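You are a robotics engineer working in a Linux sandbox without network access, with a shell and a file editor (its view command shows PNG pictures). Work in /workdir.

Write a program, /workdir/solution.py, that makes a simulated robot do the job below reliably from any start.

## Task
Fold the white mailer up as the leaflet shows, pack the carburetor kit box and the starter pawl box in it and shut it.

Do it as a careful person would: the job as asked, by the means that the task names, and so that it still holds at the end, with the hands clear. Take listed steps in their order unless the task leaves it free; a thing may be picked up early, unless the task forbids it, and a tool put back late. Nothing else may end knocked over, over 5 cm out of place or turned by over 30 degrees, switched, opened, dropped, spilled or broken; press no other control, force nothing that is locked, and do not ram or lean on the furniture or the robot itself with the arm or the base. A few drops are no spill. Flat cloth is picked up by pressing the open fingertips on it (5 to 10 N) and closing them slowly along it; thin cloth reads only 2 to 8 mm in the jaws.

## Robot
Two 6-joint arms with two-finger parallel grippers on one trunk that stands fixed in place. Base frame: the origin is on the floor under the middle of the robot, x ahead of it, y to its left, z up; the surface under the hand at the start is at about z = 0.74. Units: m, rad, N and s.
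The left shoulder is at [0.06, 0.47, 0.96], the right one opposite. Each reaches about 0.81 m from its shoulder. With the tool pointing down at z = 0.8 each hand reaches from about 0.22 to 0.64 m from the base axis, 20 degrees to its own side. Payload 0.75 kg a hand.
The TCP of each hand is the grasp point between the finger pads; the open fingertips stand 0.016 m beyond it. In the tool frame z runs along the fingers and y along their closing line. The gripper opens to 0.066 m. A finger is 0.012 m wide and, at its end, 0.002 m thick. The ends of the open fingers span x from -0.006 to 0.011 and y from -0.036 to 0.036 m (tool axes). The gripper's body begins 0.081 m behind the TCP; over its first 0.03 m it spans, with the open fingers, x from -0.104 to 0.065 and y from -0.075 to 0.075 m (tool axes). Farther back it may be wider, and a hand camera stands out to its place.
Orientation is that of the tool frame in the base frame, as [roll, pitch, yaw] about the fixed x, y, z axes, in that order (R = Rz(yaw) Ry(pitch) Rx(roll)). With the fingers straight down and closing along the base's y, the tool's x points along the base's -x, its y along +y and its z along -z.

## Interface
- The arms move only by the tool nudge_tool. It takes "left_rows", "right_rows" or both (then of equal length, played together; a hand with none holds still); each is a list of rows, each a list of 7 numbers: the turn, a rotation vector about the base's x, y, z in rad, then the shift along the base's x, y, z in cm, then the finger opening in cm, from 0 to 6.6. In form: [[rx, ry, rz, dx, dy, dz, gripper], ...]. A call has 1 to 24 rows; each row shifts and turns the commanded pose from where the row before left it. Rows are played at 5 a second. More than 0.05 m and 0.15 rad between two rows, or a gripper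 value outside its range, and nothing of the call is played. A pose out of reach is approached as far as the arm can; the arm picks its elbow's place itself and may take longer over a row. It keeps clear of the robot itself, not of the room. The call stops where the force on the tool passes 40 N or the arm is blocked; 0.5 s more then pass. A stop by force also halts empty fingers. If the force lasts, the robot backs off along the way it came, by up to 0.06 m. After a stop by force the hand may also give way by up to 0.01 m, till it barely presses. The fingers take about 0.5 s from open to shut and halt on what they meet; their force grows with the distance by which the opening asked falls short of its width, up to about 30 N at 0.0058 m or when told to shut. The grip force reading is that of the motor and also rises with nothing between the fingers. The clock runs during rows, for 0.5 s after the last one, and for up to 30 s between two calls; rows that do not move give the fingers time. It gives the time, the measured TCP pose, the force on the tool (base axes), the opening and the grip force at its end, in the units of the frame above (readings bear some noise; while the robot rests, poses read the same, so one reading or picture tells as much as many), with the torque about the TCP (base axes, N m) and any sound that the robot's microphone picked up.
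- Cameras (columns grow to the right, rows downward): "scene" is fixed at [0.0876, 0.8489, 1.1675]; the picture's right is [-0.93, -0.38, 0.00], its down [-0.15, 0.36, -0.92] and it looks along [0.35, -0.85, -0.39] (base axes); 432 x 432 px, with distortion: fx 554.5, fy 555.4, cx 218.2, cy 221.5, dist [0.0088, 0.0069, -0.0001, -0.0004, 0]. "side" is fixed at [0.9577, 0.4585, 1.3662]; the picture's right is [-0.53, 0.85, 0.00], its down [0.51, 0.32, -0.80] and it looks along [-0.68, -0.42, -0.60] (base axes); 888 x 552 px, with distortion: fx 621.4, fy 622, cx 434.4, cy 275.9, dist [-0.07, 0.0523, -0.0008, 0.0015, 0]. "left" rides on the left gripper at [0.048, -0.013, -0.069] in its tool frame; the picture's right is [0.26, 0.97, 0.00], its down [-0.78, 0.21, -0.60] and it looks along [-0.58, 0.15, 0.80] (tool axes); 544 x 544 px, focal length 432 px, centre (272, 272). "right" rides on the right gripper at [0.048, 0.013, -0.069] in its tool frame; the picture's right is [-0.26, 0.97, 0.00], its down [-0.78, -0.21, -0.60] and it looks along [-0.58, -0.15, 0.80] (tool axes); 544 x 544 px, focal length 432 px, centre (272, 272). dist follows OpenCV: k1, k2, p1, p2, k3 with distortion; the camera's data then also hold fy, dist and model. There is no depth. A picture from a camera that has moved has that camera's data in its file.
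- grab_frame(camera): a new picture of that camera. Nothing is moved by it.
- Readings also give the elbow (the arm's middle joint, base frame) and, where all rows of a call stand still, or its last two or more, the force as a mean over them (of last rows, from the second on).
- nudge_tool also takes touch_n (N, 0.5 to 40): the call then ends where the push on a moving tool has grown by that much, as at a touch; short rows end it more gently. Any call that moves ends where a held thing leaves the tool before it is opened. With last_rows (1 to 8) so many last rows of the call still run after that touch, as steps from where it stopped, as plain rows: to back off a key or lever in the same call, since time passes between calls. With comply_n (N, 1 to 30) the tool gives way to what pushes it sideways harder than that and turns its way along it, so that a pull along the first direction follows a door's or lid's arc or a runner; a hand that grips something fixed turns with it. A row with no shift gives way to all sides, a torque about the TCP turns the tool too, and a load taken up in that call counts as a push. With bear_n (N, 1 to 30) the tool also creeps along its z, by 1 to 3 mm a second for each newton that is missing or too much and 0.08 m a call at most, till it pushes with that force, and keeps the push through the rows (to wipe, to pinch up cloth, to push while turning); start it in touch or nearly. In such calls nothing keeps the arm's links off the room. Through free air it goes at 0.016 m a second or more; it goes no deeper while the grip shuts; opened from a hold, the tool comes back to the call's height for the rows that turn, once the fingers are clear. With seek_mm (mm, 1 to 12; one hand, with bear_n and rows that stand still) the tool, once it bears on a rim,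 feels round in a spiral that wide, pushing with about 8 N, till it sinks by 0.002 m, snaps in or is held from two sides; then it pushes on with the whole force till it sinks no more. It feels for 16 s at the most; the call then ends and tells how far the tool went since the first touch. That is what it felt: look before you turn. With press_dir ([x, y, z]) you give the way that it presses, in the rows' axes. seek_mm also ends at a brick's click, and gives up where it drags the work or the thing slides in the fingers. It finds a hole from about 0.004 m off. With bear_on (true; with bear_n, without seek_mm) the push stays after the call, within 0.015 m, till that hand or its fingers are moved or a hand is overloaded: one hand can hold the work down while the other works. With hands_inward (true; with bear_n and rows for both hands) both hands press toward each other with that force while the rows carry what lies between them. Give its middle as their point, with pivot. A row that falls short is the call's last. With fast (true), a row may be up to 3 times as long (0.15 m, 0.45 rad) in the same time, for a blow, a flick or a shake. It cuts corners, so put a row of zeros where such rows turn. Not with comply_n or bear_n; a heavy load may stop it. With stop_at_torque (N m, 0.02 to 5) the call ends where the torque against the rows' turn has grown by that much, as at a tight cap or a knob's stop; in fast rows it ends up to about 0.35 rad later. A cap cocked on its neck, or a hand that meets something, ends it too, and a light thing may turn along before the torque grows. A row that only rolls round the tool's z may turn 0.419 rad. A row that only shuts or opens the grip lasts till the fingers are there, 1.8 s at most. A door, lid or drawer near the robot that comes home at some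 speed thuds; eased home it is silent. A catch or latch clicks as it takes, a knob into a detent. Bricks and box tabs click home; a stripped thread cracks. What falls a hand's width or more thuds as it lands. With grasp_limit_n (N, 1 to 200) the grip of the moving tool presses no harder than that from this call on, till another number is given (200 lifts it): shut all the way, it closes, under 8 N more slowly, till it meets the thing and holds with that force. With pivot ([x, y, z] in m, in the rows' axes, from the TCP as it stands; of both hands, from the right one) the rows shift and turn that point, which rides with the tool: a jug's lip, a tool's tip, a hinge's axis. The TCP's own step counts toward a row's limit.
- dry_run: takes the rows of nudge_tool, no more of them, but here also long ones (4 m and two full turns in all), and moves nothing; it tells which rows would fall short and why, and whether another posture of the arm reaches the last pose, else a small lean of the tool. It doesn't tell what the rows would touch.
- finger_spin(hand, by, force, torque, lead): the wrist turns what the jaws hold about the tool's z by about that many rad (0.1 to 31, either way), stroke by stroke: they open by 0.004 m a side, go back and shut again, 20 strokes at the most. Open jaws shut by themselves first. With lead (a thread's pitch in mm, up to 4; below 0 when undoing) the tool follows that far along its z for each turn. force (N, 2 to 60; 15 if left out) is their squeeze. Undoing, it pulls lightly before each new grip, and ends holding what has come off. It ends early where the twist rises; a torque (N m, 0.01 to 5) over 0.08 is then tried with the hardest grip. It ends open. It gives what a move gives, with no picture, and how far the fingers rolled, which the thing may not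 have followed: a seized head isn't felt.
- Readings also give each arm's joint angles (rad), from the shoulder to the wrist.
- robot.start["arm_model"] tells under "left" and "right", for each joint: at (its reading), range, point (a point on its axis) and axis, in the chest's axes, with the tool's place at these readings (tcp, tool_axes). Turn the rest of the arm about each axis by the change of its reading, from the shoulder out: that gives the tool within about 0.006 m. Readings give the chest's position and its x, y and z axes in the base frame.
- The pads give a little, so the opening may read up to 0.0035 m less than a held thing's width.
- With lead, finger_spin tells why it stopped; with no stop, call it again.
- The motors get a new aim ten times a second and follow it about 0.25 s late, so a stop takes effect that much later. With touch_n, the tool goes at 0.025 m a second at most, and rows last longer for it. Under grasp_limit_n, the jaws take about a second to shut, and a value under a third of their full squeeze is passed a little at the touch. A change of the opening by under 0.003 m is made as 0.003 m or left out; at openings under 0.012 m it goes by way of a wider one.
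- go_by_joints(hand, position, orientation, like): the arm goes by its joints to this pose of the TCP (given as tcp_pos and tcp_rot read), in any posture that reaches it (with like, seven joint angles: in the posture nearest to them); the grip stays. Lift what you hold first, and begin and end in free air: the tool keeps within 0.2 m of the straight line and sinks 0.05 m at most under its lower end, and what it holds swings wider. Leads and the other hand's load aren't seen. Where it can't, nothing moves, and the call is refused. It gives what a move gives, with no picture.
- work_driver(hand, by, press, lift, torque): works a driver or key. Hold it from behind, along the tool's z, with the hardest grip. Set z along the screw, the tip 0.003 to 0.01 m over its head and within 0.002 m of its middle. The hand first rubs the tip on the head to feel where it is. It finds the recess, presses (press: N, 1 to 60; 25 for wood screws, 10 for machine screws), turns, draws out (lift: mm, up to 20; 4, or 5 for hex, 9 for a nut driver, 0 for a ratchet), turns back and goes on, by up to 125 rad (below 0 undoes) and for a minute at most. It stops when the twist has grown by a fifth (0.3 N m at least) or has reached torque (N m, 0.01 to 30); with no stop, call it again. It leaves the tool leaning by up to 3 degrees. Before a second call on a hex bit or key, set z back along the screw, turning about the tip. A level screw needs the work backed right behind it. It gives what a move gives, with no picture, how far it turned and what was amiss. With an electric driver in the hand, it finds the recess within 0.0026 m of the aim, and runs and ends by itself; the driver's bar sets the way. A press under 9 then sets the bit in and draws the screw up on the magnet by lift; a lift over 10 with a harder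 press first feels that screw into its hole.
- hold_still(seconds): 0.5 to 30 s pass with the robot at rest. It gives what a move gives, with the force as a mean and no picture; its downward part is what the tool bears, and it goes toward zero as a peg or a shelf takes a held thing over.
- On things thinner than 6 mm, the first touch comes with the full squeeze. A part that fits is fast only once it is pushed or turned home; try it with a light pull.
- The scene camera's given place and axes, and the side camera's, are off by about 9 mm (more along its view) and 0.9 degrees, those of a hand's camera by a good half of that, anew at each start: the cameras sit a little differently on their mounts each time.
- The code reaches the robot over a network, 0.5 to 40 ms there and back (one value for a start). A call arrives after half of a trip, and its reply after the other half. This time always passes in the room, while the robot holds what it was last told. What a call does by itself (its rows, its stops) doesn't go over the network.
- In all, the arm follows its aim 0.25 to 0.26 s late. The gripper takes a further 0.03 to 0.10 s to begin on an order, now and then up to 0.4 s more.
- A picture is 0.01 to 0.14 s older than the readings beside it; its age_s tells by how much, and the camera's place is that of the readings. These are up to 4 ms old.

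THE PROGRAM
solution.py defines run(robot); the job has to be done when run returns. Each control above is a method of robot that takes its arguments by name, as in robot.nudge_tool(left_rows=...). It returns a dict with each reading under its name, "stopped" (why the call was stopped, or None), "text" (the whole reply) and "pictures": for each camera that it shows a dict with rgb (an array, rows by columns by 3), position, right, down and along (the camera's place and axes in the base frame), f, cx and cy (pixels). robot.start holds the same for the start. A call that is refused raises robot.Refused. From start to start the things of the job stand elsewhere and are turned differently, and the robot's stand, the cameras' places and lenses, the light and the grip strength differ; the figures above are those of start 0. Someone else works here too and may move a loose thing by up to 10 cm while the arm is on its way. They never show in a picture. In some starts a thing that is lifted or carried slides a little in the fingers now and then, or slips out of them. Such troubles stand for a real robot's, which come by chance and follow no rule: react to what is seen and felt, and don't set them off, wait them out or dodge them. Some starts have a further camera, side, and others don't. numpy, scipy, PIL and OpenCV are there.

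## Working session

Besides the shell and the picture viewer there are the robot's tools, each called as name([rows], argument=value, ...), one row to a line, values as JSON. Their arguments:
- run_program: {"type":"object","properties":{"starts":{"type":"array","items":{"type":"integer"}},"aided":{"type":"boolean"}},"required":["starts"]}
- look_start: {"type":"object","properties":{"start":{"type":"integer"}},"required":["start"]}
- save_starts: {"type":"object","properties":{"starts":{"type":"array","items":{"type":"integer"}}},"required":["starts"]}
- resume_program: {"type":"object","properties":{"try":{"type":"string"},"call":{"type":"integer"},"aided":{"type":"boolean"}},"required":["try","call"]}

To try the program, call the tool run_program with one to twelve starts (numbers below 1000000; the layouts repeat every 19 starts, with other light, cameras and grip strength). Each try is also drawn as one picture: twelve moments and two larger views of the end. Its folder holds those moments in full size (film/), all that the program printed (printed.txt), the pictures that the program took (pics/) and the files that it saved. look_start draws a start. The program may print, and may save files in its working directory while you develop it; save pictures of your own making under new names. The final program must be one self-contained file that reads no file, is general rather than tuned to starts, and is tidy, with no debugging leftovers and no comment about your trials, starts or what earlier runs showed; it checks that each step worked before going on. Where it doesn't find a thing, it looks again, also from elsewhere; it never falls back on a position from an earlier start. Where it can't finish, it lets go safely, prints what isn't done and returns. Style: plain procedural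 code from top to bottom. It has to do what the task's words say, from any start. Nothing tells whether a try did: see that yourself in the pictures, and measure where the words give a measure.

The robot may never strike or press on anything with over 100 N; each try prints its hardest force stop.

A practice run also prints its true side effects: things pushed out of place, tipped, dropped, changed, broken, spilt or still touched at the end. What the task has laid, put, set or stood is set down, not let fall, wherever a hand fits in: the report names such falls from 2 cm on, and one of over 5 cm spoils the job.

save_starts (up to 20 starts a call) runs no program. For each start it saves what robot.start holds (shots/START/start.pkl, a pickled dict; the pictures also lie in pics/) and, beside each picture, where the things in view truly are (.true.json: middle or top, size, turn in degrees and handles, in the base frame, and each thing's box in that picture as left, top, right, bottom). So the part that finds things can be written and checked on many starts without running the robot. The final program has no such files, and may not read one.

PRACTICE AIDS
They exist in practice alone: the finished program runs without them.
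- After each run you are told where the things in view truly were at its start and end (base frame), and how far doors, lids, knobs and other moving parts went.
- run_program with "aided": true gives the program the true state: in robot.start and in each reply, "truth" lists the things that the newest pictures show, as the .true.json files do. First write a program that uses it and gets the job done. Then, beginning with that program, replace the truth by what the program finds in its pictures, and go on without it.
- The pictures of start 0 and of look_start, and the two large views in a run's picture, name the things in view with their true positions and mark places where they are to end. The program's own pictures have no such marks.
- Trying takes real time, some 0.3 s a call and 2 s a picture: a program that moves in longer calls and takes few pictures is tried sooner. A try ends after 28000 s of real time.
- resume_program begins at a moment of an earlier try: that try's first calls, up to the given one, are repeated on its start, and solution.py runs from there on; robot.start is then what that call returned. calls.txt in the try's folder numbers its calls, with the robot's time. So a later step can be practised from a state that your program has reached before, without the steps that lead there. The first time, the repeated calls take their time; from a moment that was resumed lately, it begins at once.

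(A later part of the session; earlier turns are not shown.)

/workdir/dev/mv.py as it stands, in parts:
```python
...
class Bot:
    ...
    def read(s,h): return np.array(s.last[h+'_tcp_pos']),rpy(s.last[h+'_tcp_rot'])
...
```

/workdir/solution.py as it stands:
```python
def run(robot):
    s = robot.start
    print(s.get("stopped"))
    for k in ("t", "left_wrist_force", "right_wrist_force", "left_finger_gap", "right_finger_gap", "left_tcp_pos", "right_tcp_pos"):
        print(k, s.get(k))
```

```bash
cd /workdir && python - <<'E'
import numpy as np
L=[l.split() for l in open('runs/078_start148/calls.txt')]
t=np.array([float(l[1]) for l in L]); d=np.diff(np.r_[0,t])
print(' '.join(f"{i+1}{L[i][3][0]}:{d[i]:.1f}" for i in range(365,429)))
for r in ('119','120','121'):
    L=[l.split() for l in open(f'runs/078_start{r}/calls.txt')]
    t=np.array([float(l[1]) for l in L]); d=np.diff(np.r_[0,t]); h=[i for i,l in enumerate(L) if l[3]=='hold_still']
    for k in (4,5,6,7): print(r,' '.join(f"{L[i][3][0]}{d[i]:.1f}" for i in range(h[k]-19,h[k]+6)))
E
```

```text
366n:1.6 367n:1.3 368n:0.7 369n:1.5 370n:2.1 371n:4.7 372n:4.0 373g:0.0 374g:0.2 375g:0.1 376g:0.1 377n:7.4 378n:0.9 379n:0.9 380n:0.9 381n:1.1 382n:0.7 383n:2.5 384n:5.6 385n:1.3 386n:1.6 387n:1.3 388n:0.9 389n:1.3 390n:1.1 391n:0.9 392n:0.9 393n:0.9 394h:3.5 395n:0.9 396n:1.3 397n:1.2 398n:1.6 399n:2.1 400n:4.8 401n:5.8 402n:1.9 403g:0.0 404g:0.2 405g:0.1 406g:0.1 407n:7.3 408n:0.9 409n:1.0 410n:0.9 411n:1.1 412n:0.7 413n:2.5 414n:4.3 415n:1.3 416n:2.0 417n:0.9 418n:1.3 419n:1.1 420n:1.1 421n:1.4 422n:0.8 423h:3.5 424n:1.4 425n:1.3 426n:1.2 427n:1.5 428n:1.7 429n:4.5
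119 n7.9 n0.7 n0.9 n1.0 n0.9 n1.1 n0.7 n0.8 n2.3 n5.7 n1.3 n1.8 n1.3 n1.1 n1.6 n1.1 n1.1 n0.9 n1.0 h3.5 n0.9 n1.4 n1.2 n1.5 n2.2
119 g0.2 g0.1 n7.4 n0.7 n1.0 n0.9 n0.9 n1.1 n2.6 n4.6 n1.4 n1.7 n1.1 n0.9 n1.4 n1.1 n1.1 n0.9 n1.3 h3.5 n0.9 n1.4 n0.7 n1.5 n2.1
119 g0.2 g0.1 n7.5 n1.0 n0.9 n0.9 n1.1 n0.8 n2.5 n5.7 n1.3 n1.7 n1.4 n0.7 n1.3 n1.2 n0.9 n0.9 n0.9 h3.6 n1.6 n1.3 n0.8 n1.5 n2.1
119 g0.2 g0.1 n7.4 n0.9 n1.0 n0.9 n1.1 n0.7 n2.6 n4.3 n1.4 n1.7 n1.1 n1.2 n1.3 n1.1 n1.1 n1.0 n0.9 h3.5 n0.9 n1.4 n1.2 n1.5 n2.1
120 g0.2 g0.1 n7.4 n0.9 n1.0 n0.9 n1.2 n0.7 n2.3 n5.2 n1.4 n1.7 n1.4 n0.9 n1.4 n1.1 n0.9 n1.0 n0.9 h3.6 n0.9 n1.3 n0.8 n1.5 n2.1
120 g0.1 n7.4 n0.8 n0.9 n1.0 n1.0 n1.1 n0.8 n2.3 n4.6 n1.5 n1.5 n1.1 n1.0 n1.3 n1.2 n1.1 n1.5 n0.9 h3.5 n1.5 n1.3 n1.3 n1.5 n2.2
120 g0.2 g0.1 n7.5 n0.9 n0.9 n1.0 n1.1 n0.8 n2.5 n5.6 n1.3 n1.8 n1.3 n1.1 n1.4 n1.3 n1.0 n0.9 n0.9 h3.6 n0.9 n1.4 n1.2 n1.8 n2.1
120 g0.2 g0.1 n7.4 n0.9 n1.0 n0.9 n1.4 n0.7 n2.6 n4.4 n1.4 n1.5 n1.2 n0.9 n1.4 n1.1 n1.2 n0.9 n0.9 h3.6 n0.9 n1.4 n0.7 n1.5 n2.2
121 g0.2 g0.1 g0.1 n7.5 n0.9 n0.9 n0.9 n1.1 n2.6 n5.5 n1.3 n1.7 n1.3 n1.1 n1.6 n1.2 n1.3 n1.1 n0.9 h3.5 n0.9 n1.4 n1.2 n1.6 n2.1
121 g0.2 g0.1 n7.3 n0.7 n0.9 n0.9 n0.9 n1.1 n2.5 n4.6 n1.3 n1.7 n1.1 n1.2 n1.3 n1.1 n1.1 n0.9 n0.9 h3.5 n1.5 n1.3 n1.2 n1.5 n2.2
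121 g0.2 g0.1 n7.3 n0.9 n0.9 n0.9 n1.2 n0.7 n2.5 n5.6 n1.3 n1.7 n1.3 n1.2 n1.3 n1.3 n1.0 n0.9 n0.9 h3.5 n1.6 n1.3 n1.2 n1.6 n2.1
121 g0.2 g0.1 n7.4 n0.9 n0.9 n0.9 n1.1 n0.8 n2.5 n4.3 n1.3 n1.6 n1.1 n0.9 n1.3 n1.1 n1.1 n0.9 n1.0 h3.5 n1.4 n1.3 n1.3 n1.5 n2.1
```

resume_program(try="078_start148", call=374)

```text
start 148: the program ran to its end; ended at 667 s after 0 calls; force stops 0; side effects: none; picture: runs/087_start148/film.png
truly, at the start (base frame, m): white mailer middle [0.347, -0.026, 0.741], turned -86.0 degrees; carburetor kit box middle [0.329, 0.338, 0.749], turned 42.0 degrees; white mailer inside top [0.351, -0.026, 0.743], turned -86.0 degrees; starter pawl box middle [0.292, -0.367, 0.75], turned -39.0 degrees; white mailer right wall top middle [0.358, -0.187, 0.741], turned to -0.0 degrees (shut 90.0, open 0.0); white mailer right outer wall middle [0.356, -0.149, 0.741], turned to -0.0 degrees (shut 90.0, open 0.0); white mailer right inner wall middle [0.361, -0.224, 0.741], turned to -0.0 degrees (shut 90.0, open 0.0); white mailer right back ear middle [0.439, -0.128, 0.741], turned to 0.0 degrees (shut 90.0, open 0.0); white mailer right front ear middle [0.27, -0.14, 0.741], turned to -0.0 degrees (shut 90.0, open 0.0); white mailer right lid wing middle [0.524, -0.116, 0.741], turned to 0.0 degrees (shut 90.0, open 0.0); white mailer back wall middle [0.433, -0.02, 0.741], turned to -0.0 degrees (shut 90.0, open 0.0); white mailer front wall middle [0.261, -0.033, 0.741], turned to 0.0 degrees (shut 90.0, open 0.0); white mailer lid middle [0.517, -0.014, 0.741], turned to -0.0 degrees (shut 90.0, open 0.0); white mailer left front ear middle [0.255, 0.075, 0.741], turned to -0.0 degrees (shut 90.0, open 0.0); white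 mailer left wall top middle [0.335, 0.134, 0.741], turned to -0.0 degrees (shut 90.0, open 0.0); white mailer left outer wall middle [0.338, 0.096, 0.741], turned to -0.0 degrees (shut 90.0, open 0.0)
truly, at the end (base frame, m): white mailer middle [0.392, 0.007, 0.741], turned -90.0 degrees; carburetor kit box middle [0.452, 0.34, 0.749], turned -90.0 degrees; white mailer inside top [0.396, 0.007, 0.743], turned -90.0 degrees; starter pawl box middle [0.443, -0.367, 0.75], turned 90.0 degrees; white mailer right lid wing middle [0.449, -0.096, 0.86], turned to 1.4 degrees (shut 90.0, open 0.0); white mailer left lid wing middle [0.45, 0.109, 0.86], turned to 0.0 degrees (shut 90.0, open 0.0); white mailer left front ear middle [0.337, 0.114, 0.774], turned to -6.2 degrees (shut 90.0, open 0.0); white mailer right front ear middle [0.361, -0.075, 0.776], turned to 98.8 degrees (shut 90.0, open 0.0); white mailer tuck flap middle [0.454, 0.006, 0.941], turned to -0.0 degrees (shut 90.0, open 0.0); white mailer lid middle [0.45, 0.006, 0.86], turned to 0.3 degrees (shut 90.0, open 0.0); white mailer right back ear middle [0.423, -0.075, 0.776], turned to 98.9 degrees (shut 90.0, open 0.0); white mailer right wall top middle [0.392, -0.154, 0.742], turned to 0.9 degrees (shut 90.0, open 0.0); white mailer right inner wall middle [0.392, -0.191, 0.743], turned to 0.9 degrees (shut 90.0, open 0.0); white mailer right outer wall middle [0.392, -0.116, 0.742], turned to 0.0 degrees (shut 90.0, open 0.0); white mailer front wall middle [0.339, 0.007, 0.776], turned to 86.9 degrees (shut 90.0, open 0.0); white mailer left wall top middle [0.393, 0.167, 0.742], turned to 1.0 degrees (shut 90.0, open 0.0)
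truly, parts that move: white mailer right wall top turns from 90 (shut) to 0 (open) degrees: -0 at the start, -0 to 1 on the way, 0.9 at the end; white mailer right outer wall turns from 90 (shut) to 0 (open) degrees: -0 at the start, -0 to 0.4 on the way, 0 at the end; white mailer right inner wall turns from 90 (shut) to 0 (open) degrees: -0 at the start, -0 to 1.1 on the way, 0.9 at the end; white mailer right back ear turns from 90 (shut) to 0 (open) degrees: 0 at the start, -21.7 to 172 on the way, 98.9 at the end; white mailer right front ear turns from 90 (shut) to 0 (open) degrees: -0 at the start, -12.9 to 172 on the way, 98.8 at the end; white mailer right lid wing turns from 90 (shut) to 0 (open) degrees: 0 at the start, 0 to 1.5 on the way, 1.4 at the end; white mailer back wall turns from 90 (shut) to 0 (open) degrees: -0 at the start, -0 to 96.8 on the way, 86.9 at the end; white mailer front wall turns from 90 (shut) to 0 (open) degrees: 0 at the start, 0 to 95.3 on the way, 86.9 at the end
None
t 667.0
left_wrist_force [2.7, -3.7, -0.1]
right_wrist_force [0.7, -0.1, -4.1]
left_finger_gap 0.0655
right_finger_gap 0.0655
left_tcp_pos [0.2675, 0.1615, 0.9922]
right_tcp_pos [0.2757, -0.15, 0.9905]
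```

resume_program(try="078_start148", call=416)

```text
start 148: the program ran to its end; ended at 743 s after 0 calls; force stops 0; side effects: parts mailer is still touched; parts mailer left front ear is still touched; picture: runs/088_start148/film.png
truly, at the start (base frame, m): white mailer middle [0.347, -0.026, 0.741], turned -86.0 degrees; carburetor kit box middle [0.329, 0.338, 0.749], turned 42.0 degrees; white mailer inside top [0.351, -0.026, 0.743], turned -86.0 degrees; starter pawl box middle [0.292, -0.367, 0.75], turned -39.0 degrees; white mailer right wall top middle [0.358, -0.187, 0.741], turned to -0.0 degrees (shut 90.0, open 0.0); white mailer right outer wall middle [0.356, -0.149, 0.741], turned to -0.0 degrees (shut 90.0, open 0.0); white mailer right inner wall middle [0.361, -0.224, 0.741], turned to -0.0 degrees (shut 90.0, open 0.0); white mailer right back ear middle [0.439, -0.128, 0.741], turned to 0.0 degrees (shut 90.0, open 0.0); white mailer right front ear middle [0.27, -0.14, 0.741], turned to -0.0 degrees (shut 90.0, open 0.0); white mailer right lid wing middle [0.524, -0.116, 0.741], turned to 0.0 degrees (shut 90.0, open 0.0); white mailer back wall middle [0.433, -0.02, 0.741], turned to -0.0 degrees (shut 90.0, open 0.0); white mailer front wall middle [0.261, -0.033, 0.741], turned to 0.0 degrees (shut 90.0, open 0.0); white mailer lid middle [0.517, -0.014, 0.741], turned to -0.0 degrees (shut 90.0, open 0.0); white mailer left front ear middle [0.255, 0.075, 0.741], turned to -0.0 degrees (shut 90.0, open 0.0); white mailer left wall top middle [0.335, 0.134, 0.741], turned to -0.0 degrees (shut 90.0, open 0.0); white mailer left outer wall middle [0.338, 0.096, 0.741], turned to -0.0 degrees (shut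 90.0, open 0.0)
truly, at the end (base frame, m): white mailer middle [0.394, 0.005, 0.741], turned -91.0 degrees; carburetor kit box middle [0.452, 0.34, 0.749], turned -90.0 degrees; white mailer inside top [0.398, 0.005, 0.743], turned -91.0 degrees; starter pawl box middle [0.443, -0.367, 0.75], turned 90.0 degrees; white mailer left front ear middle [0.354, 0.111, 0.774], turned to 23.3 degrees (shut 90.0, open 0.0); white mailer front wall middle [0.344, 0.006, 0.776], turned to 92.7 degrees (shut 90.0, open 0.0); white mailer left outer wall middle [0.395, 0.128, 0.742], turned to 0.0 degrees (shut 90.0, open 0.0); white mailer back wall middle [0.445, 0.005, 0.776], turned to 89.4 degrees (shut 90.0, open 0.0); white mailer left wall top middle [0.395, 0.166, 0.742], turned to 0.9 degrees (shut 90.0, open 0.0); white mailer right front ear middle [0.365, -0.076, 0.773], turned to 98.7 degrees (shut 90.0, open 0.0); white mailer right back ear middle [0.422, -0.077, 0.775], turned to 98.8 degrees (shut 90.0, open 0.0); white mailer left inner wall middle [0.396, 0.203, 0.742], turned to -0.0 degrees (shut 90.0, open 0.0); white mailer left back ear middle [0.424, 0.086, 0.775], turned to 98.7 degrees (shut 90.0, open 0.0); white mailer right outer wall middle [0.392, -0.118, 0.742], turned to 0.0 degrees (shut 90.0, open 0.0); white mailer lid middle [0.446, 0.005, 0.86], turned to 0.2 degrees (shut 90.0, open 0.0); white mailer right lid wing middle [0.444, -0.098, 0.86], turned to 1.3 degrees (shut 90.0, open 0.0)
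truly, parts that move: white mailer right wall top turns from 90 (shut) to 0 (open) degrees: -0 at the start, -0 to 0.9 on the way, 0.8 at the end; white mailer right outer wall turns from 90 (shut) to 0 (open) degrees: -0 at the start, -0 to 0.1 on the way, 0 at the end; white mailer right inner wall turns from 90 (shut) to 0 (open) degrees: -0 at the start, -0 to 0.9 on the way, 0.9 at the end; white mailer right back ear turns from 90 (shut) to 0 (open) degrees: 0 at the start, 0 to 98.9 on the way, 98.8 at the end; white mailer right front ear turns from 90 (shut) to 0 (open) degrees: -0 at the start, -0 to 98.8 on the way, 98.7 at the end; white mailer right lid wing turns from 90 (shut) to 0 (open) degrees: 0 at the start, 0 to 1.4 on the way, 1.3 at the end; white mailer back wall turns from 90 (shut) to 0 (open) degrees: -0 at the start, -0 to 92.7 on the way, 89.4 at the end; white mailer front wall turns from 90 (shut) to 0 (open) degrees: 0 at the start, 0 to 92.7 on the way, 92.7 at the end
None
t 742.9
left_wrist_force [-6.0, 2.4, 2.5]
right_wrist_force [1.7, 3.6, 21.0]
left_finger_gap 0.0215
right_finger_gap 0.0651
left_tcp_pos [0.3509, 0.1459, 0.7701]
right_tcp_pos [0.3844, -0.0058, 0.7593]
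```

resume_program(try="078_start148", call=422)

```text
start 148: the program ran to its end; ended at 749 s after 0 calls; force stops 1, the hardest at 40 N; side effects: parts mailer is still touched; parts mailer front is still touched; parts mailer left front ear is still touched; picture: runs/089_start148/film.png
truly, at the start (base frame, m): white mailer middle [0.347, -0.026, 0.741], turned -86.0 degrees; carburetor kit box middle [0.329, 0.338, 0.749], turned 42.0 degrees; white mailer inside top [0.351, -0.026, 0.743], turned -86.0 degrees; starter pawl box middle [0.292, -0.367, 0.75], turned -39.0 degrees; white mailer right wall top middle [0.358, -0.187, 0.741], turned to -0.0 degrees (shut 90.0, open 0.0); white mailer right outer wall middle [0.356, -0.149, 0.741], turned to -0.0 degrees (shut 90.0, open 0.0); white mailer right inner wall middle [0.361, -0.224, 0.741], turned to -0.0 degrees (shut 90.0, open 0.0); white mailer right back ear middle [0.439, -0.128, 0.741], turned to 0.0 degrees (shut 90.0, open 0.0); white mailer right front ear middle [0.27, -0.14, 0.741], turned to -0.0 degrees (shut 90.0, open 0.0); white mailer right lid wing middle [0.524, -0.116, 0.741], turned to 0.0 degrees (shut 90.0, open 0.0); white mailer back wall middle [0.433, -0.02, 0.741], turned to -0.0 degrees (shut 90.0, open 0.0); white mailer front wall middle [0.261, -0.033, 0.741], turned to 0.0 degrees (shut 90.0, open 0.0); white mailer lid middle [0.517, -0.014, 0.741], turned to -0.0 degrees (shut 90.0, open 0.0); white mailer left front ear middle [0.255, 0.075, 0.741], turned to -0.0 degrees (shut 90.0, open 0.0); white mailer left wall top middle [0.335, 0.134, 0.741], turned to -0.0 degrees (shut 90.0, open 0.0); white mailer left outer wall middle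 [0.338, 0.096, 0.741], turned to -0.0 degrees (shut 90.0, open 0.0)
truly, at the end (base frame, m): white mailer middle [0.395, 0.003, 0.741], turned -92.0 degrees; carburetor kit box middle [0.452, 0.34, 0.749], turned -90.0 degrees; white mailer inside top [0.399, 0.003, 0.743], turned -92.0 degrees; starter pawl box middle [0.443, -0.367, 0.75], turned 90.0 degrees; white mailer left front ear middle [0.349, 0.067, 0.774], turned to 172.0 degrees (shut 90.0, open 0.0); white mailer front wall middle [0.344, 0.005, 0.776], turned to 90.9 degrees (shut 90.0, open 0.0); white mailer back wall middle [0.447, 0.002, 0.776], turned to 89.1 degrees (shut 90.0, open 0.0); white mailer right front ear middle [0.364, -0.077, 0.774], turned to 98.7 degrees (shut 90.0, open 0.0); white mailer left back ear middle [0.426, 0.084, 0.775], turned to 98.6 degrees (shut 90.0, open 0.0); white mailer left outer wall middle [0.398, 0.126, 0.742], turned to 0.0 degrees (shut 90.0, open 0.0); white mailer right outer wall middle [0.391, -0.12, 0.742], turned to 0.6 degrees (shut 90.0, open 0.0); white mailer left wall top middle [0.399, 0.164, 0.742], turned to 0.9 degrees (shut 90.0, open 0.0); white mailer lid middle [0.448, 0.002, 0.86], turned to 0.2 degrees (shut 90.0, open 0.0); white mailer left lid wing middle [0.451, 0.104, 0.86], turned to 0.0 degrees (shut 90.0, open 0.0); white mailer left inner wall middle [0.4, 0.201, 0.742], turned to -0.0 degrees (shut 90.0, open 0.0); white mailer right lid wing middle [0.444, -0.101, 0.86], turned to 1.3 degrees (shut 90.0, open 0.0)
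truly, parts that move: white mailer right wall top turns from 90 (shut) to 0 (open) degrees: -0 at the start, -0 to 0.8 on the way, 0.8 at the end; white mailer right outer wall turns from 90 (shut) to 0 (open) degrees: -0 at the start, -0 to 0.6 on the way, 0.6 at the end; white mailer right inner wall turns from 90 (shut) to 0 (open) degrees: -0 at the start, -0 to -0 on the way, -0 at the end; white mailer right back ear turns from 90 (shut) to 0 (open) degrees: 0 at the start, 0 to 0 on the way, 0 at the end; white mailer right front ear turns from 90 (shut) to 0 (open) degrees: -0 at the start, -0 to 98.7 on the way, 98.7 at the end; white mailer right lid wing turns from 90 (shut) to 0 (open) degrees: 0 at the start, 0 to 1.3 on the way, 1.3 at the end; white mailer back wall turns from 90 (shut) to 0 (open) degrees: -0 at the start, -0 to 89.4 on the way, 89.1 at the end; white mailer front wall turns from 90 (shut) to 0 (open) degrees: 0 at the start, 0 to 92.7 on the way, 90.9 at the end
stopped in row 2 (right hand): the force on the tool passed its limit at 40 N (the readings are from after the stop); the commanded pose is now the measured one
t 749.5
left_wrist_force [-3.6, 2.7, 1.5]
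right_wrist_force [-1.5, -1.6, 3.4]
left_finger_gap 0.0059
right_finger_gap 0.0651
left_tcp_pos [0.3573, 0.081, 0.7799]
right_tcp_pos [0.3853, -0.0079, 0.7599]
```

```bash
cd /workdir && cp bak/solution_078.py solution.py && python dev/lint.py; cat dev/drop.py; grep -l "left the tool" runs/*/log.txt 2>/dev/null | wc -l; grep -H -B3 -A2 "STUCK" runs/*/log.txt 2>/dev/null | grep -i -E "stuck|left the tool" | cut -c1-190 | tail -40; echo; grep -H "While" runs/*/printed.txt | cut -c1-170 | tail -30
```

```text
unused top ['run']
undefined until {'tries', 'doubt'}
undefined fold {'doubt'}
from exp import *
def dropper(where):
    """where: {name:(x,y,h)}: let the box fall there once"""
    _fly=lib.fly
    def fly2(hand,pose,opening=None):
        name=next((n for n,b in NOW['boxes'].items() if b is NOW['carrying']),None)
        if name in where and in_mailer(pose[0])[2]>80:
            x,y,h=where.pop(name); p=(at(x,y,h),pose[1]); _fly(hand,p); grip(4,{'grasp_limit_n':200},**{hand:66}); dwell(1.5); grip(4,**{hand:0}); pr('DROPPED',name)
            raise Stuck('slip')
        return _fly(hand,pose,opening)
    lib.fly=fly2
def show():
    for h in outward(SIDE): fly(h,look_pose(h),OPEN)
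    for h in SIDE:
        snap(h); th=truth_of(NOW['truth'])[2]
        for n in SIZES:
            if n in th: pr(n,in_mailer(np.array(th[n]['centre'])),th[n]['yaw'],th[n]['tilt'])
23
runs/055_start0/log.txt:  ('STUCK', 'the right hand was held up') LFE=99 RI=60 LBE=99 RT=58 RFE=144 RBE=145 RO=58 front=87 |d 0 2 1 1 t0
runs/055_start12/log.txt:  ('STUCK', 'the right hand was stopped on its way') front=48 RFE=88 RT=96 RI=84 RO=88 LFE=99 back=51 RBE=-8 LBE=99 |d 0 0 2 0 t0
runs/055_start12/log.txt:  ('STUCK', 'the right hand was stopped on its way') front=48 RFE=88 RT=96 RI=84 LFE=99 RO=88 back=51 LBE=99 RBE=-8 |d 0 0 2 0 t0
runs/055_start12/log.txt:  ('STUCK', 'the right hand was stopped on its way') front=48 RFE=88 RT=96 RI=84 RO=88 LFE=99 back=51 RBE=-8 LBE=99 |d 0 0 2 0 t0
runs/055_start9/log.txt:  ('STUCK', 'the right hand was held up') LFE=99 RI=62 LBE=99 RT=53 RFE=150 RO=67 RBE=145 front=87 |d 1 2 1 1 t0
runs/055_start9/log.txt:  ('STUCK', 'the right hand was held up') LFE=99 RI=60 LBE=99 RFE=136 RT=58 RBE=142 RO=57 front=86 |d 0 2 1 1 t0
runs/056_start12/log.txt:  ('STUCK', 'the right hand was stopped on its way') flap=79 RW=99 LW=99 RT=86 back=89 LT=92 RBE=90 RI=93 RO=90 RFE=90 front=90 |d 0 0 1 0 t0
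runs/056_start5/log.txt:  ('STUCK', 'the right hand was stopped on its way') front=90 back=90 LFE=-22 RBE=99 LBE=-31 RFE=-22 |d 0 0 1 0 t0
runs/056_start5/log.txt:  ('STUCK', 'the right hand was stopped on its way') front=90 back=90 LFE=-22 RBE=99 LBE=-31 RFE=-22 |d -0 1 1 0 t0
runs/056_start5/log.txt:  ('STUCK', 'the right hand was stopped on its way') front=90 back=90 LFE=-22 RBE=99 LBE=-31 RFE=-22 |d 1 1 1 0 t0
runs/059_start5/log.txt-STOPPED stopped in row 22 (right hand): the held thing left the tool; the commanded pose is now the measured
runs/059_start5/log.txt:  ('STUCK', 'the right hand was stopped on its way')  |d 0 0 1 -0 t0
runs/062_start19/log.txt:  ('STUCK', 'the starter pawl box is no longer where it was seen')  |d 0 0 1 0 t0
runs/062_start31/log.txt:  ('STUCK', 'the starter pawl box is no longer where it was seen')  |d 0 0 1 0 t0
runs/062_start31/log.txt-STOPPED stopped in row 5 (right hand): the held thing left the tool; the commanded pose is now the measured 
runs/062_start31/log.txt:  ('STUCK', 'the right hand was stopped on its way') RT=90 RO=90 RI=89 LT=85 LO=90 LFE=90 LI=95 back=90 front=89 |d -2 -1 1 1 t0
runs/065_start110/log.txt:STUCK the fingers did not get down beside the carburetor kit box left 222.18 17 tip [268.6, 292.8, 757.8] goal [268.6, 292.8, 757.8]
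runs/067_start110/log.txt-STOPPED stopped in row 4 (left hand): the held thing left the tool; the commanded pose is now the measured o
runs/067_start110/log.txt:  ('STUCK', 'the box is not in the jaws')  |d 0 0 1 0 t0
runs/068_start19/log.txt:  ('STUCK', 'slip') LT=93 LFE=90 LI=87 LO=90 LBE=90 front=90 back=89 RT=91 RI=88 |d 0 0 1 1 t0
runs/068_start19/log.txt:  ('STUCK', 'slip') RT=91 RFE=90 RO=90 RI=88 RBE=90 front=90 back=89 LT=93 LI=87 |d 0 0 1 1 t0
runs/070_start19/log.txt:  ('STUCK', 'slip') LT=93 LI=87 LO=90 LBE=90 front=90 back=89 RT=91 RFE=90 RO=90 |d 0 0 1 1 t0
runs/070_start19/log.txt:  ('STUCK', 'slip') RT=91 front=90 RI=88 RO=90 back=90 LT=93 LFE=90 LI=87 LO=90 |d 0 -0 1 0 t0
runs/071_start19/log.txt:  ('STUCK', 'injected') RI=61 RO=90 RFE=93 LFE=99 RBE=90 LBE=99 RT=97 front=90 back=85 |d 1 2 1 1 t0
runs/071_start19/log.txt:  ('STUCK', 'the right hand was held up') LFE=87 RI=30 LBE=99 RFE=148 RT=86 RBE=147 RO=57 front=88 |d 3 2 1 1 t0
runs/071_start19/log.txt:  ('STUCK', 'the right hand was held up') LFE=87 RI=28 LBE=99 RFE=143 RT=88 RBE=142 RO=53 front=88 |d -1 2 1 1 t0
runs/071_start19/log.txt:  ('STUCK', 'the right hand was held up') LFE=87 RI=27 LBE=99 RFE=135 RT=90 RBE=133 RO=50 front=88 |d -1 3 1 1 t0
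runs/072_start19/log.txt:  ('STUCK', 'injected') RI=64 RO=90 RFE=92 LFE=99 LBE=99 RBE=91 RT=94 front=90 back=85 |d 1 2 1 1 t0
runs/073_start19/log.txt:  ('STUCK', 'the right hand was stopped on its way') RT=82 RFE=90 RO=90 RI=97 RBE=90 front=90 back=89 LFE=91 LBE=91 |d -129 51 4 15 t2
runs/073_start19/log.txt:  ('STUCK', 'the left hand was held up') RO=90 RI=97 RFE=90 LI=10 RBE=90 LT=93 RT=82 LO=85 LFE=105 LBE=100 |d -2 3 1 -0 t0
runs/073_start19/log.txt:  ('STUCK', 'the left hand was held up') RO=90 RI=97 LI=8 RFE=90 LT=94 RT=82 LO=83 LBE=99 LFE=101 back=89 |d -1 1 1 0 t0
runs/073_start19/log.txt:  ('STUCK', 'the left hand was held up') RO=90 RI=97 RFE=90 LI=7 LT=96 RT=82 LO=88 LFE=99 LBE=100 front=90 |d -3 2 1 -0 t0
runs/073_start19/log.txt:  ('STUCK', 'the left hand was held up') RO=90 RI=97 RFE=90 LT=99 RT=82 LO=83 LFE=105 LBE=100 front=90 |d -0 1 1 0 t0
runs/074_start19/log.txt:  ('STUCK', 'the left hand was held up') RO=90 RI=97 RFE=90 RBE=90 LT=97 RT=82 LFE=115 LO=87 LBE=115 |d -1 2 1 -0 t0
runs/074_start19/log.txt:  ('STUCK', 'the left hand was held up') RO=90 RI=97 RFE=90 RBE=90 LT=96 RT=82 LFE=107 LO=90 LBE=120 |d -2 3 1 0 t0
runs/075_start19/log.txt-STOPPED stopped in row 5 (left hand): the held thing left the tool; the commanded pose is now the measured o
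runs/075_start19/log.txt:  ('STUCK', 'the left hand was stopped on its way') LT=84 LBE=90 LO=90 LI=96 back=89 RT=82 RO=90 RFE=90 |d -0 0 1 1 t0
runs/075_start19/log.txt:  ('STUCK', 'injected') front=90 LI=96 back=89 LO=90 LBE=90 LT=84 RI=97 RFE=90 RO=90 RT=82 |d -0 0 1 1 t0
runs/076_start19/log.txt:  ('STUCK', 'injected') LI=14 RO=90 RI=85 LT=98 RFE=90 LO=91 RBE=90 LFE=102 LBE=99 RT=95 front=90 back=89 |d -0 -3 1 3 t0
runs/076_start19/log.txt:  ('STUCK', 'the left hand was held up') RO=90 RI=85 RFE=90 LI=4.4 RT=95 LFE=128 LT=105 LBE=122 LO=59 front=90 |d -3 7 1 -2 t0

runs/063_start110/printed.txt:While trying to pack the carburetor kit box: the fingers did not get down beside the carburetor kit box.
runs/063_start110/printed.txt:While trying to pack the carburetor kit box: the fingers did not get down beside the carburetor kit box.
runs/063_start110/printed.txt:While trying to pack the carburetor kit box: the fingers did not get down beside the carburetor kit box.
runs/063_start110/printed.txt:While trying to pack the carburetor kit box: the fingers did not get down beside the carburetor kit box.
runs/063_start110/printed.txt:While trying to pack the carburetor kit box: the fingers did not get down beside the carburetor kit box.
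runs/067_start110/printed.txt:While trying to set the carburetor kit box aside: the box is not in the jaws.
runs/068_start19/printed.txt:While trying to pack: slip.
runs/068_start19/printed.txt:While trying to pack: slip.
runs/070_start19/printed.txt:While trying to pack: slip.
runs/070_start19/printed.txt:While trying to pack the starter pawl box: slip.
runs/071_start19/printed.txt:While trying to fold the right outer: injected.
runs/071_start19/printed.txt:While trying to fold the right outer: the right hand was held up.
runs/071_start19/printed.txt:While trying to fold the right outer: the right hand was held up.
runs/071_start19/printed.txt:While trying to fold the right outer: the right hand was held up.
runs/072_start19/printed.txt:While trying to fold the right outer: injected.
runs/073_start19/printed.txt:While trying to set the mailer straight: the right hand was stopped on its way.
runs/073_start19/printed.txt:While trying to fold the left outer: the left hand was held up.
runs/073_start19/printed.txt:While trying to fold the left outer: the left hand was held up.
runs/073_start19/printed.txt:While trying to fold the left outer: the left hand was held up.
runs/073_start19/printed.txt:While trying to fold the left outer: the left hand was held up.
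runs/074_start19/printed.txt:While trying to fold the left outer: the left hand was held up.
runs/074_start19/printed.txt:While trying to fold the left outer: the left hand was held up.
runs/075_start19/printed.txt:While trying to pack the carburetor kit box: the left hand was stopped on its way.
runs/075_start19/printed.txt:While trying to pack the carburetor kit box: injected.
runs/076_start19/printed.txt:While trying to fold the left outer: injected.
runs/076_start19/printed.txt:While trying to fold the left outer: the left hand was held up.
runs/077_start113/printed.txt:While trying to pack the carburetor kit box: the carburetor kit box is no longer where it was seen.
runs/078_start123/printed.txt:While trying to pack the carburetor kit box: the carburetor kit box is no longer where it was seen.
runs/078_start127/printed.txt:While trying to pack the carburetor kit box: the carburetor kit box is no longer where it was seen.
runs/078_start130/printed.txt:While trying to set the starter pawl box aside: the right hand was stopped on its way.
```

```bash
cd /workdir && cat src/b_route.py; sed -n 150,389p src/e_look.py
```

```text
# ---------------------------------------------------------------- ways through free air

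def hand_blocks(hand, opening):
    """The gripper as boxes (low corner, high corner) in the fingertip frame."""
    lens = -13 * SIDE[hand]
    blocks = [[(-24, -77, -117), (26, 77, -90)], [(20, lens - 12, -109), (63, lens + 12, -87)],
              [(-115, -35, -155), (-40, 35, -110)], [(-42, -38, -250), (30, 38, -117)]]
    for x0, x1, y0, y1, z0, z1 in ((-9, 8, 0, 7, -14, 0), (-15, 12, 1, 14, -30, -14),
                                   (-22, 17, 3, 22, -48, -30), (-29, 24, 5, 28, -90, -48)):
        blocks += [[(x0, opening / 2 + y0, z0), (x1, opening / 2 + y1, z1)],
                   [(x0, -opening / 2 - y1, z0), (x1, -opening / 2 - y0, z1)]]
    return np.array(blocks, float) / 1000


def lattice(low, high, step):
    axes = [np.linspace(a, b, int((b - a) / step) + 2) for a, b in zip(low, high)]
    return np.stack(np.meshgrid(*axes), -1).reshape(-1, len(axes))


def forearm_points(hand, q, pose):
    R = rot(EZ * -SIDE[hand] * q[0]) @ rot(EY * q[1])
    elbow, wrist = shoulder(hand) + R @ [0.06, 0, 0.3], pose[0] - pose[1][:, 2] * (HAND + TIP[2])
    return wrist + np.linspace(0, 1, 7)[:, None] * (elbow - wrist)


def panel_points(outline):
    polygon = np.array(outline, np.float32)
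    points = [p for p in lattice(polygon.min(0), polygon.max(0), 14)
              if cv2.pointPolygonTest(polygon, (float(p[0]), float(p[1])), False) >= 0]
    return np.c_[np.vstack([points, polygon]) / 1000, np.zeros(len(points) + len(polygon))]


PANEL_POINTS = {name: panel_points(panel[3]) for name, panel in PANELS.items()}


def obstacles(hand):
    """Points on the mailer, the small boxes and the other arm, and each point's radius."""
    other = OTHER[hand]
    p, R = pose = tip(other)
    points = [p + lattice(*block, 0.025) @ R.T for block in hand_blocks(other, gap(other))]
    if NOW["place"] is not None:
        points += [t + PANEL_POINTS[name] @ R.T for name, (R, t) in panel_frames(NOW["place"], NOW["folds"]).items()]
    for box in (box for box in NOW["boxes"].values() if box is not NOW["carrying"]):
        points.append(box["middle"] + lattice(-box["size"] / 2, box["size"] / 2, 0.02) @ rot(EZ * box["yaw"]).T)
    points = np.vstack(points + [forearm_points(other, joints(other), pose)])
    return points, np.r_[np.zeros(len(points) - 7), np.full(7, 0.05)]


def clearances(hand, q, blocks, points, radii):
    """How far (m) the arm at these joint angles is from the points, the table, the robot's body and the leaflet."""
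    p, R = pose = tip_from_joints(hand, q)
    near = np.linalg.norm(points - p + R[:, 2] * 0.11, axis=1) < 0.23
    local = ((points[near] - p) @ R)[:, None]
    beyond = np.maximum(blocks[:, 0] - local, local - blocks[:, 1])
    gaps = np.linalg.norm(np.maximum(beyond, 0), axis=2) + np.minimum(beyond.max(2), 0) - radii[near, None]
    arm = np.linalg.norm(points[:, None] - forearm_points(hand, q, pose), axis=2) - radii[:, None] - 0.045
    picks = np.array(np.meshgrid([0, 1], [0, 1], [0, 1])).reshape(3, -1).T
    x, y, z = (p + blocks[:, picks, [0, 1, 2]].reshape(-1, 3) @ R.T).T
    body = np.minimum(np.maximum(x - 0.185, z - 0.83), np.hypot(x - 0.06, np.abs(y) - 0.47) - 0.08)
    return np.array([min(gaps.min(initial=1), arm.min(initial=1)), z.min() - TABLE - 0.005, body.min(),
                     (NOW["leaflet"] + 0.3 * (z - TABLE) - x).min()])


def room(hand, q, blocks, points, radii):
    return clearances(hand, q, blocks, points, radii).min()


def travel(a, b):
    """Roughly how far (m) the hand's parts go between two sets of joint angles."""
    return np.linalg.norm((b - a) * [0.5, 0.5, 0.45, 0.2, 0.25, 0.14])


def route(hand, start, end, opening):
    """Joint angles to pass on a clear way, by two random trees that grow toward each other."""
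    blocks, (points, radii) = hand_blocks(hand, opening), obstacles(hand)
    ends = [(q, room(hand, q, blocks, points, radii) - 0.003) for q in (start, end)]

    def clear(a, b):
        count = int(travel(a, b) / 0.012) + 1
        for q in a + (b - a) * np.arange(1, count + 1)[:, None] / count:
            needed = min([0.025] + [space + 0.2 * travel(q, tight) for tight, space in ends])
            if room(hand, q, blocks, points, radii) < needed:
                return False
        return True

    if clear(start, end):
        return [start, end]
    random, trees = np.random.default_rng(0), [[[start]], [[end]]]
    for k in range(1200):
        mine, theirs = trees[k % 2], trees[1 - k % 2]
        target = start + (end - start) * random.uniform() + random.normal(size=6) * [0.3, 0.25, 0.3, 0.3, 0.3, 0.3]
        target = np.clip(target, [-3, -3, 0.5, -2.7, 0.25, -2.95], [3, 1.2, 2.45, 2.7, 2.0, 2.95])
        branch = min(mine, key=lambda way: travel(way[-1], target))
        new = branch[-1] + (target - branch[-1]) * min(1, random.uniform(0.03, 0.15) / travel(branch[-1], target))
        if not clear(branch[-1], new):
            continue
        mine.append(branch + [new])
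        meeting = min(theirs, key=lambda way: travel(way[-1], new))
        if clear(new, meeting[-1]):
            way = mine[-1] + meeting[::-1] if k % 2 == 0 else meeting + mine[-1][::-1]
            short = [0]
            while short[-1] < len(way) - 1:
                short.append(next(i for i in range(len(way) - 1, short[-1], -1)
                                  if i == short[-1] + 1 or clear(way[short[-1]], way[i])))
            return [way[i] for i in short]
    raise Stuck("no clear way for the %s hand" % hand)


def fly(hand, pose, opening=None):
    """Through free air and round what stands in the way, joint by joint."""
    opening = ARM[hand]["grip"] if opening is None else opening
    way = route(hand, joints_for_tip(hand, ARM[hand]["goal"]), joints_for_tip(hand, pose),
                opening if opening > 0 else max(gap(hand), 0) * (ARM[hand]["grip"] == 0))
    path = []
    for a, b in zip(way, way[1:]):
        poses = [tip_from_joints(hand, a + (b - a) * t) for t in np.linspace(0, 1, 9)]
        count = 2 + int(8 * max(max(np.linalg.norm(u[0] - v[0]) / 0.03, np.linalg.norm(rotvec(u[1] @ v[1].T)) / 0.115)
                                for u, v in zip(poses, poses[1:])))
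        path += [tip_from_joints(hand, a + (b - a) * t) for t in [*np.arange(1, count) / count, 1 - 0.3 / count, 1]]
    if not play({hand: path}, {hand: opening}, free=True):
        raise Stuck("the %s hand was stopped on its way" % hand)
        seen = unhidden(view["camera"], R, t, points)
        value, shown, cells = support(view, points[seen], tangents[seen], level)
        first = np.unique(cells[shown], return_index=True)[1]
        weights = np.where(CREASE[seen][shown][first], 0.5, 1)
        score, count = score + weights @ (value[shown][first] - 0.3), count + weights.sum()
    return score, count


def mailer_lines(x):
    """Both corner lines of each cut edge, inner face first; for creases the outer corner."""
    R, _, points, tangents = posed(x)
    inward = R[EDGE_PANEL, :, 2]
    faces = np.where(CREASE[:, None], (inward + R[EDGE_PARENT, :, 2]) * 0.7, inward) * CARD / 2
    return np.vstack([points + faces, points - faces]), np.vstack([tangents, -tangents])


def seen_mailer_lines(view, x):
    """A cut edge that faces the camera is a dark band between two steps; any other shows one step."""
    R, t, points, tangents = posed(x)
    seen = unhidden(view["camera"], R, t, points)
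    toward = view["camera"][0] - points
    inner = (toward * R[EDGE_PANEL, :, 2]).sum(1) > 0
    width = (toward * np.cross(tangents, R[EDGE_PANEL, :, 2])).sum(1) / (toward ** 2).sum(1) * CARD
    band = ~CREASE & (width * view["picture"]["f"] > 0.8)
    index = np.flatnonzero(np.r_[seen & ~CREASE & (inner | band), seen & (CREASE | ~inner | band)])
    edge = index % len(points)
    return index, band[edge], np.where(CREASE[edge], 0.2, np.where(band[edge], 0.7, 1))


def best_place(views, x, distance, degrees, sure):
    """The figures with the place that fits the sure edges best, within a distance and a turn."""
    R, t, points, tangents = posed(x)
    shifts = np.pad(lattice([-distance] * 2, [distance] * 2, max(0.005, distance / 18)), ((0, 0), (0, 1)))
    turns = np.radians(np.linspace(-degrees, degrees, int(degrees / 2.5) * 2 + 1))
    scores = np.zeros((len(turns), len(shifts)))
    for view in views:
        picked = np.flatnonzero(unhidden(view["camera"], R, t, points) & sure & ~CREASE)[::3]
        for k, spin in enumerate(rot(EZ * angle) for angle in turns):
            moved = (points[picked] - t[0]) @ spin.T + t[0] + shifts[:, None]
            value, shown, _ = support(view, moved, tangents[picked] @ spin.T, 1)
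            scores[k] += ((value - 0.3) * shown).sum(1)
    k, i = np.unravel_index(scores.argmax(), scores.shape)
    return np.r_[x[:2] + shifts[i, :2], x[2] + turns[k], x[3:]]


def scan_fold(views, x, name, expected, price, level):
    """The figures with the angle of one fold that fits best; leaving the expected angle has a price."""
    k = NAMES.index(name) + 2
    low, high = {"ear": (-60, 150), "wing": (-24, 150), "flap": (-9, 130)}.get(name.split()[-1], (-3, 115))
    step = 1.5 if name in ("back", "lid") else 3

    def worth(angle):
        score, _ = mailer_score(views, np.r_[x[:k], angle, x[k + 1:]], level)
        return score - price * min(abs(angle - expected[k]) / 20, 1)

    best = max([x[k], *np.arange(low, high, 2 * step)], key=worth)
    return np.r_[x[:k], max(best + step * np.array([0, -1, 1, -0.5, 0.5]), key=worth), x[k + 1:]]


def lineage(name):
    return [name] + lineage(PANELS[name][0]) if name else []


def loose_folds(doubt):
    """The folds that may have changed: not those that are still flat and untouched, nor those in a locked side."""
    locked = [hand + part for hand in SIDE if NOW["folds"][hand + " outer"] > 85
              for part in (" front ear", " back ear", " top", " inner")]
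    return [name for name in NAMES[1:] if name not in locked and (NOW["folds"][name] or name in doubt)]


def fit_mailer(views, doubt, distance, degrees):
    """The mailer's figures as the pictures show them, and the share of its edges that they bear out."""
    expected, free = figures(), loose_folds(doubt)
    sure = np.array([not set(lineage(name)) & set(doubt) for name in NAMES])[EDGE_PANEL]
    spread = np.r_[0.01, 0.01, 0.1, [8 if name in free else 0.3 for name in NAMES[1:]]]
    x = best_place(views, expected, distance, degrees, sure)
    for level, reaches in ((1, (7, 5, 4)), (0, (4, 3, 2.5, 2))):
        for name in free:
            x = scan_fold(views, x, name, expected, 4 if name in doubt else 10, level)
        x = refine(views, x, spread, mailer_lines, seen_mailer_lines, reaches)
    score, count = mailer_score(views, x)
    return x, score / max(count, 1) + 0.3


def look_pose(hand, azimuth=-64, distance=0.38):
    x, y, _ = at(0, 15, 0)
    target = np.array([np.clip(x, 0.33, 0.42), np.clip(y, -0.1, 0.1), TABLE + 0.04])
    return view_pose(hand, target, tilted(azimuth * SIDE[hand], 8), distance)


def look(*doubt):
    """Find the mailer's place and folds anew; doubt names the folds that were just worked on."""
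    best = (0.0, None)
    for azimuth, distance in ((-64, 0.38), (-40, 0.42)):
        for hand in outward(SIDE):
            fly_empty(hand, look_pose(hand, azimuth, distance))
        views = [edge_view(snap(name)) for name in (*SIDE, *FIXED) if name in SIDE or name in NOW]
        for reach, degrees in ((0.025, 8), (0.06, 25), (0.13, 50)):
            x, share = fit_mailer(views, doubt, reach, degrees)
            best = max(best, (share, x), key=lambda found: found[0])
            trace(("fit", reach, round(share, 2)))
            if share > 0.55:
                break
        if best[0] > 0.52:
            break
    if best[0] < 0.45:
        raise Stuck("the mailer is not seen well enough")
    NOW["place"] = best[1][:3]
    NOW["folds"].update({name: best[1][NAMES.index(name) + 2] for name in loose_folds(doubt)})


# ---------------------------------------------------------------- the small boxes in pictures

SIZES = {"carburetor kit box": np.array([0.085, 0.052, 0.018]), "starter pawl box": np.array([0.065, 0.042, 0.02])}


def box_colour(name, picture):
    """From 0 to 1: how much each pixel has of the blue or the orange of this box's print."""
    red, green, blue = np.moveaxis(np.log(cv2.GaussianBlur(picture["rgb"].astype(np.float32), (0, 0), 0.8) + 8), 2, 0)
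    if name == "carburetor kit box":
        return np.clip((blue - red - 0.05) / 0.3, 0, 1) * (blue - green > 0.15)
    return np.clip((red - blue - 1.35) / 0.5, 0, 1) * (red - green > 0.62) * (green - blue > 0.6)


def box_edges(size):
    """Points on a box's twelve edges, their tangents, and the normals of the two faces that meet there."""
    rows = []
    for along, first, second in ((EX, EY, EZ), (EY, EZ, EX), (EZ, EX, EY)):
        for t in np.linspace(-0.42, 0.42, int(size @ along / 0.004)):
            rows += [[(along * t + (first * a + second * b) / 2) * size, along, first * a, second * b]
                     for a in (-1, 1) for b in (-1, 1)]
    return np.moveaxis(np.array(rows), 1, 0)


def box_edge_weights(edges, middle, axes, eye):
    """1 for a box's edges that face this eye, less for its lower ones, 0 for those behind it."""
    points, _, first, second = edges
    toward = (eye - middle) @ axes - points
    facing = np.maximum((toward * first).sum(1), (toward * second).sum(1)) > 0
    return facing * np.where(first[:, 2] + second[:, 2] > 0, 1, 0.4)


def fit_box(name, size, views, x, spread, pose_of):
    """Refine the figures x that set a box's pose. Also gives how far the pictures bear out its edges and colour."""
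    edges = box_edges(size)

    def lines(x):
        middle, axes = pose_of(x)
        return middle + edges[0] @ axes.T, edges[1] @ axes.T

    def seen_lines(view, x):
        weights = box_edge_weights(edges, *pose_of(x), view["camera"][0])
        return np.flatnonzero(weights), np.zeros(np.count_nonzero(weights)), weights[weights > 0]

    scale = views[0]["picture"]["f"] / np.linalg.norm(pose_of(x)[0] - views[0]["camera"][0]) / 1000
    x = refine(views, x, spread, lines, seen_lines, [max(round(reach * scale), 2) for reach in (3.5, 2.5, 1.5, 1, 1)])
    middle, axes = pose_of(x)
    top = middle + (lattice([-0.45, -0.45, 0.5], [0.45, 0.45, 0.5], 0.1) * size) @ axes.T
    borne = colour = weight = count = 0
    for view in views:
        value, shown, _ = support(view, *lines(x))
        weights = box_edge_weights(edges, middle, axes, view["camera"][0]) * shown
        uv, _, shown = in_view(view, top, EX)
        borne, weight = borne + value @ weights, weight + weights.sum()
        colour, count = colour + sample(box_colour(name, view["picture"]), uv) @ shown, count + shown.sum()
    return x, borne / max(weight, 20) * min(colour / max(count, 40) / 0.2, 1)


def find_level_box(name, size, base, picture, near=None, reach=0.03):
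    """A box of this length, width and height that rests by base above the table, anywhere or near a point.

    None if the hand's picture does not show it.
    """
    view = edge_view(picture)
    colour, top = box_colour(name, picture) * (view["hidden"] == 0), TABLE + base + size[2]
    printed = np.maximum(colour, np.clip((paleness(picture["rgb"]) + 0.62) / 0.15, 0, 1))
    low, high = ([0.16, -0.62], [0.75, 0.56]) if near is None else (near[:2] - reach, near[:2] + reach)
    spots = np.pad(lattice(low, high, 0.008), ((0, 0), (0, 1))) + EZ * top
    patch = lattice([-0.016, -0.016, 0], [0.016, 0.016, 0], 0.006)
    uv = project(spots[:, None] + patch, view["camera"], picture)
    amount = (sample(colour, uv) * inside(uv, picture)).mean(1)
    edges, face, found = box_edges(size), lattice([-0.43, -0.42, 0], [0.43, 0.42, 0], 0.12) * size, []
    while amount.max() > 0.12 and len(found) < 3:
        seed = spots[amount.argmax()]
        amount[np.linalg.norm(spots - seed, axis=1) < 0.06] = 0
        places, choices = seed + np.pad(lattice([-0.033] * 2, [0.033] * 2, 0.003), ((0, 0), (0, 1))), []
        for yaw in np.radians(np.arange(0, 180, 5.0)):
            axes = rot(EZ * yaw)
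            weights = box_edge_weights(edges, seed, axes, view["camera"][0])
            value, shown, _ = support(view, places[:, None] + (edges[0] - EZ * size / 2) @ axes.T, edges[1] @ axes.T, 1)
            uv, _, on_face = in_view(view, places[:, None] + face @ axes.T, EX)
            score = ((value - 0.3) * shown) @ weights / weights.sum() + ((sample(printed, uv) - 0.6) * on_face).mean(1)
            score += np.minimum((sample(colour, uv) * on_face).mean(1), 0.45)
            choices.append((score.max(), *places[score.argmax(), :2], yaw, top - size[2] / 2 + 0.001))
        found.append(fit_box(name, size, [view], np.array(max(choices)[1:]), np.array([0.005, 0.005, 0.08, 0.001]),
                             lambda x: (x[[0, 1, 3]], rot(EZ * x[2]))))
    x, share = max(found, key=lambda fit: fit[1], default=(None, 0))
    trace(("box", name[:4], size[2], base, round(share, 2)))
    return dict(middle=x[[0, 1, 3]], yaw=x[2], size=size, base=base, share=share) if share > 0.4 else None


def find_box(name, picture, near=None):
    """A box that lies flat on the table or, as after a slip, on its long side or on the mailer's rim. Or None."""
    flat, upright = SIZES[name], SIZES[name][[0, 2, 1]]
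    box = find_level_box(name, flat, 0, picture, near)
    if box and box["share"] > 0.7:
        return box
    tipped, high = find_level_box(name, upright, 0, picture, near), find_level_box(name, flat, 0.07, picture, near)
    if high and np.any(np.abs(in_mailer(high["middle"])[:2]) > [100, 65]):
        high = None
    return max(filter(None, (box, tipped, high)), key=lambda fit: fit["share"] + 0.1 * (fit is box), default=None)


def picture_of(hand, target, distance):
    """A picture of a spot on the table from any pose that is free, or None."""
    for tilt in (-12, 5, -30):
        for veer in (0, -45, 45, -90, 90, -135, 135):
            pose = view_pose(hand, target, tilted(heading(hand, target) + veer * SIDE[hand], tilt), distance)
            if roomy(hand, pose):
                fly_empty(hand, pose)
                return snap(hand)
    return None


def look_for_box(name):
    """Find a small box: where it was last seen, or else by looking over the table, one half after the other."""
    side = -np.sign(SLOTS[name])
    spots = [(x, y * way) for way in (side, -side)
             for x, y in ((0.38, 0.33), (0.48, 0.2), (0.33, 0.14), (0.36, 0.47), (0.52, 0.38))]
    box = NOW["boxes"].get(name)
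    for x, y in ([box["middle"][:2]] if box else []) + spots:
        hand = "left" if y > 0 else "right"
        park(OTHER[hand])
        picture = picture_of(hand, np.array([x, y, TABLE]), 0.34)
        box = picture and find_box(name, picture)
        if box:
            picture = picture_of(hand, box["middle"], 0.25)
            box = NOW["boxes"][name] = picture and find_box(name, picture, box["middle"]) or box
            return box
    raise Stuck("the %s was not found" % name)
```

```bash
cd /workdir && cmp solution.py runs/078_start148/solution.py && echo "same as the last run" && python -c "import ast;ast.parse(open('solution.py').read())" && grep -n -E "trace\(|open\(|pickle|truth|imwrite" solution.py; grep -n "print(" solution.py
```

```text
same as the last run
1768:            print("The box is set down where the hand is: %s." % trouble)
1996:        print("While trying to %s: %s." % (what, trouble))
2097:        print("The mailer is folded, packed and shut.")
2099:        print("Stopped: %s. Not done: %s." % (trouble, "; ".join(left)))
```

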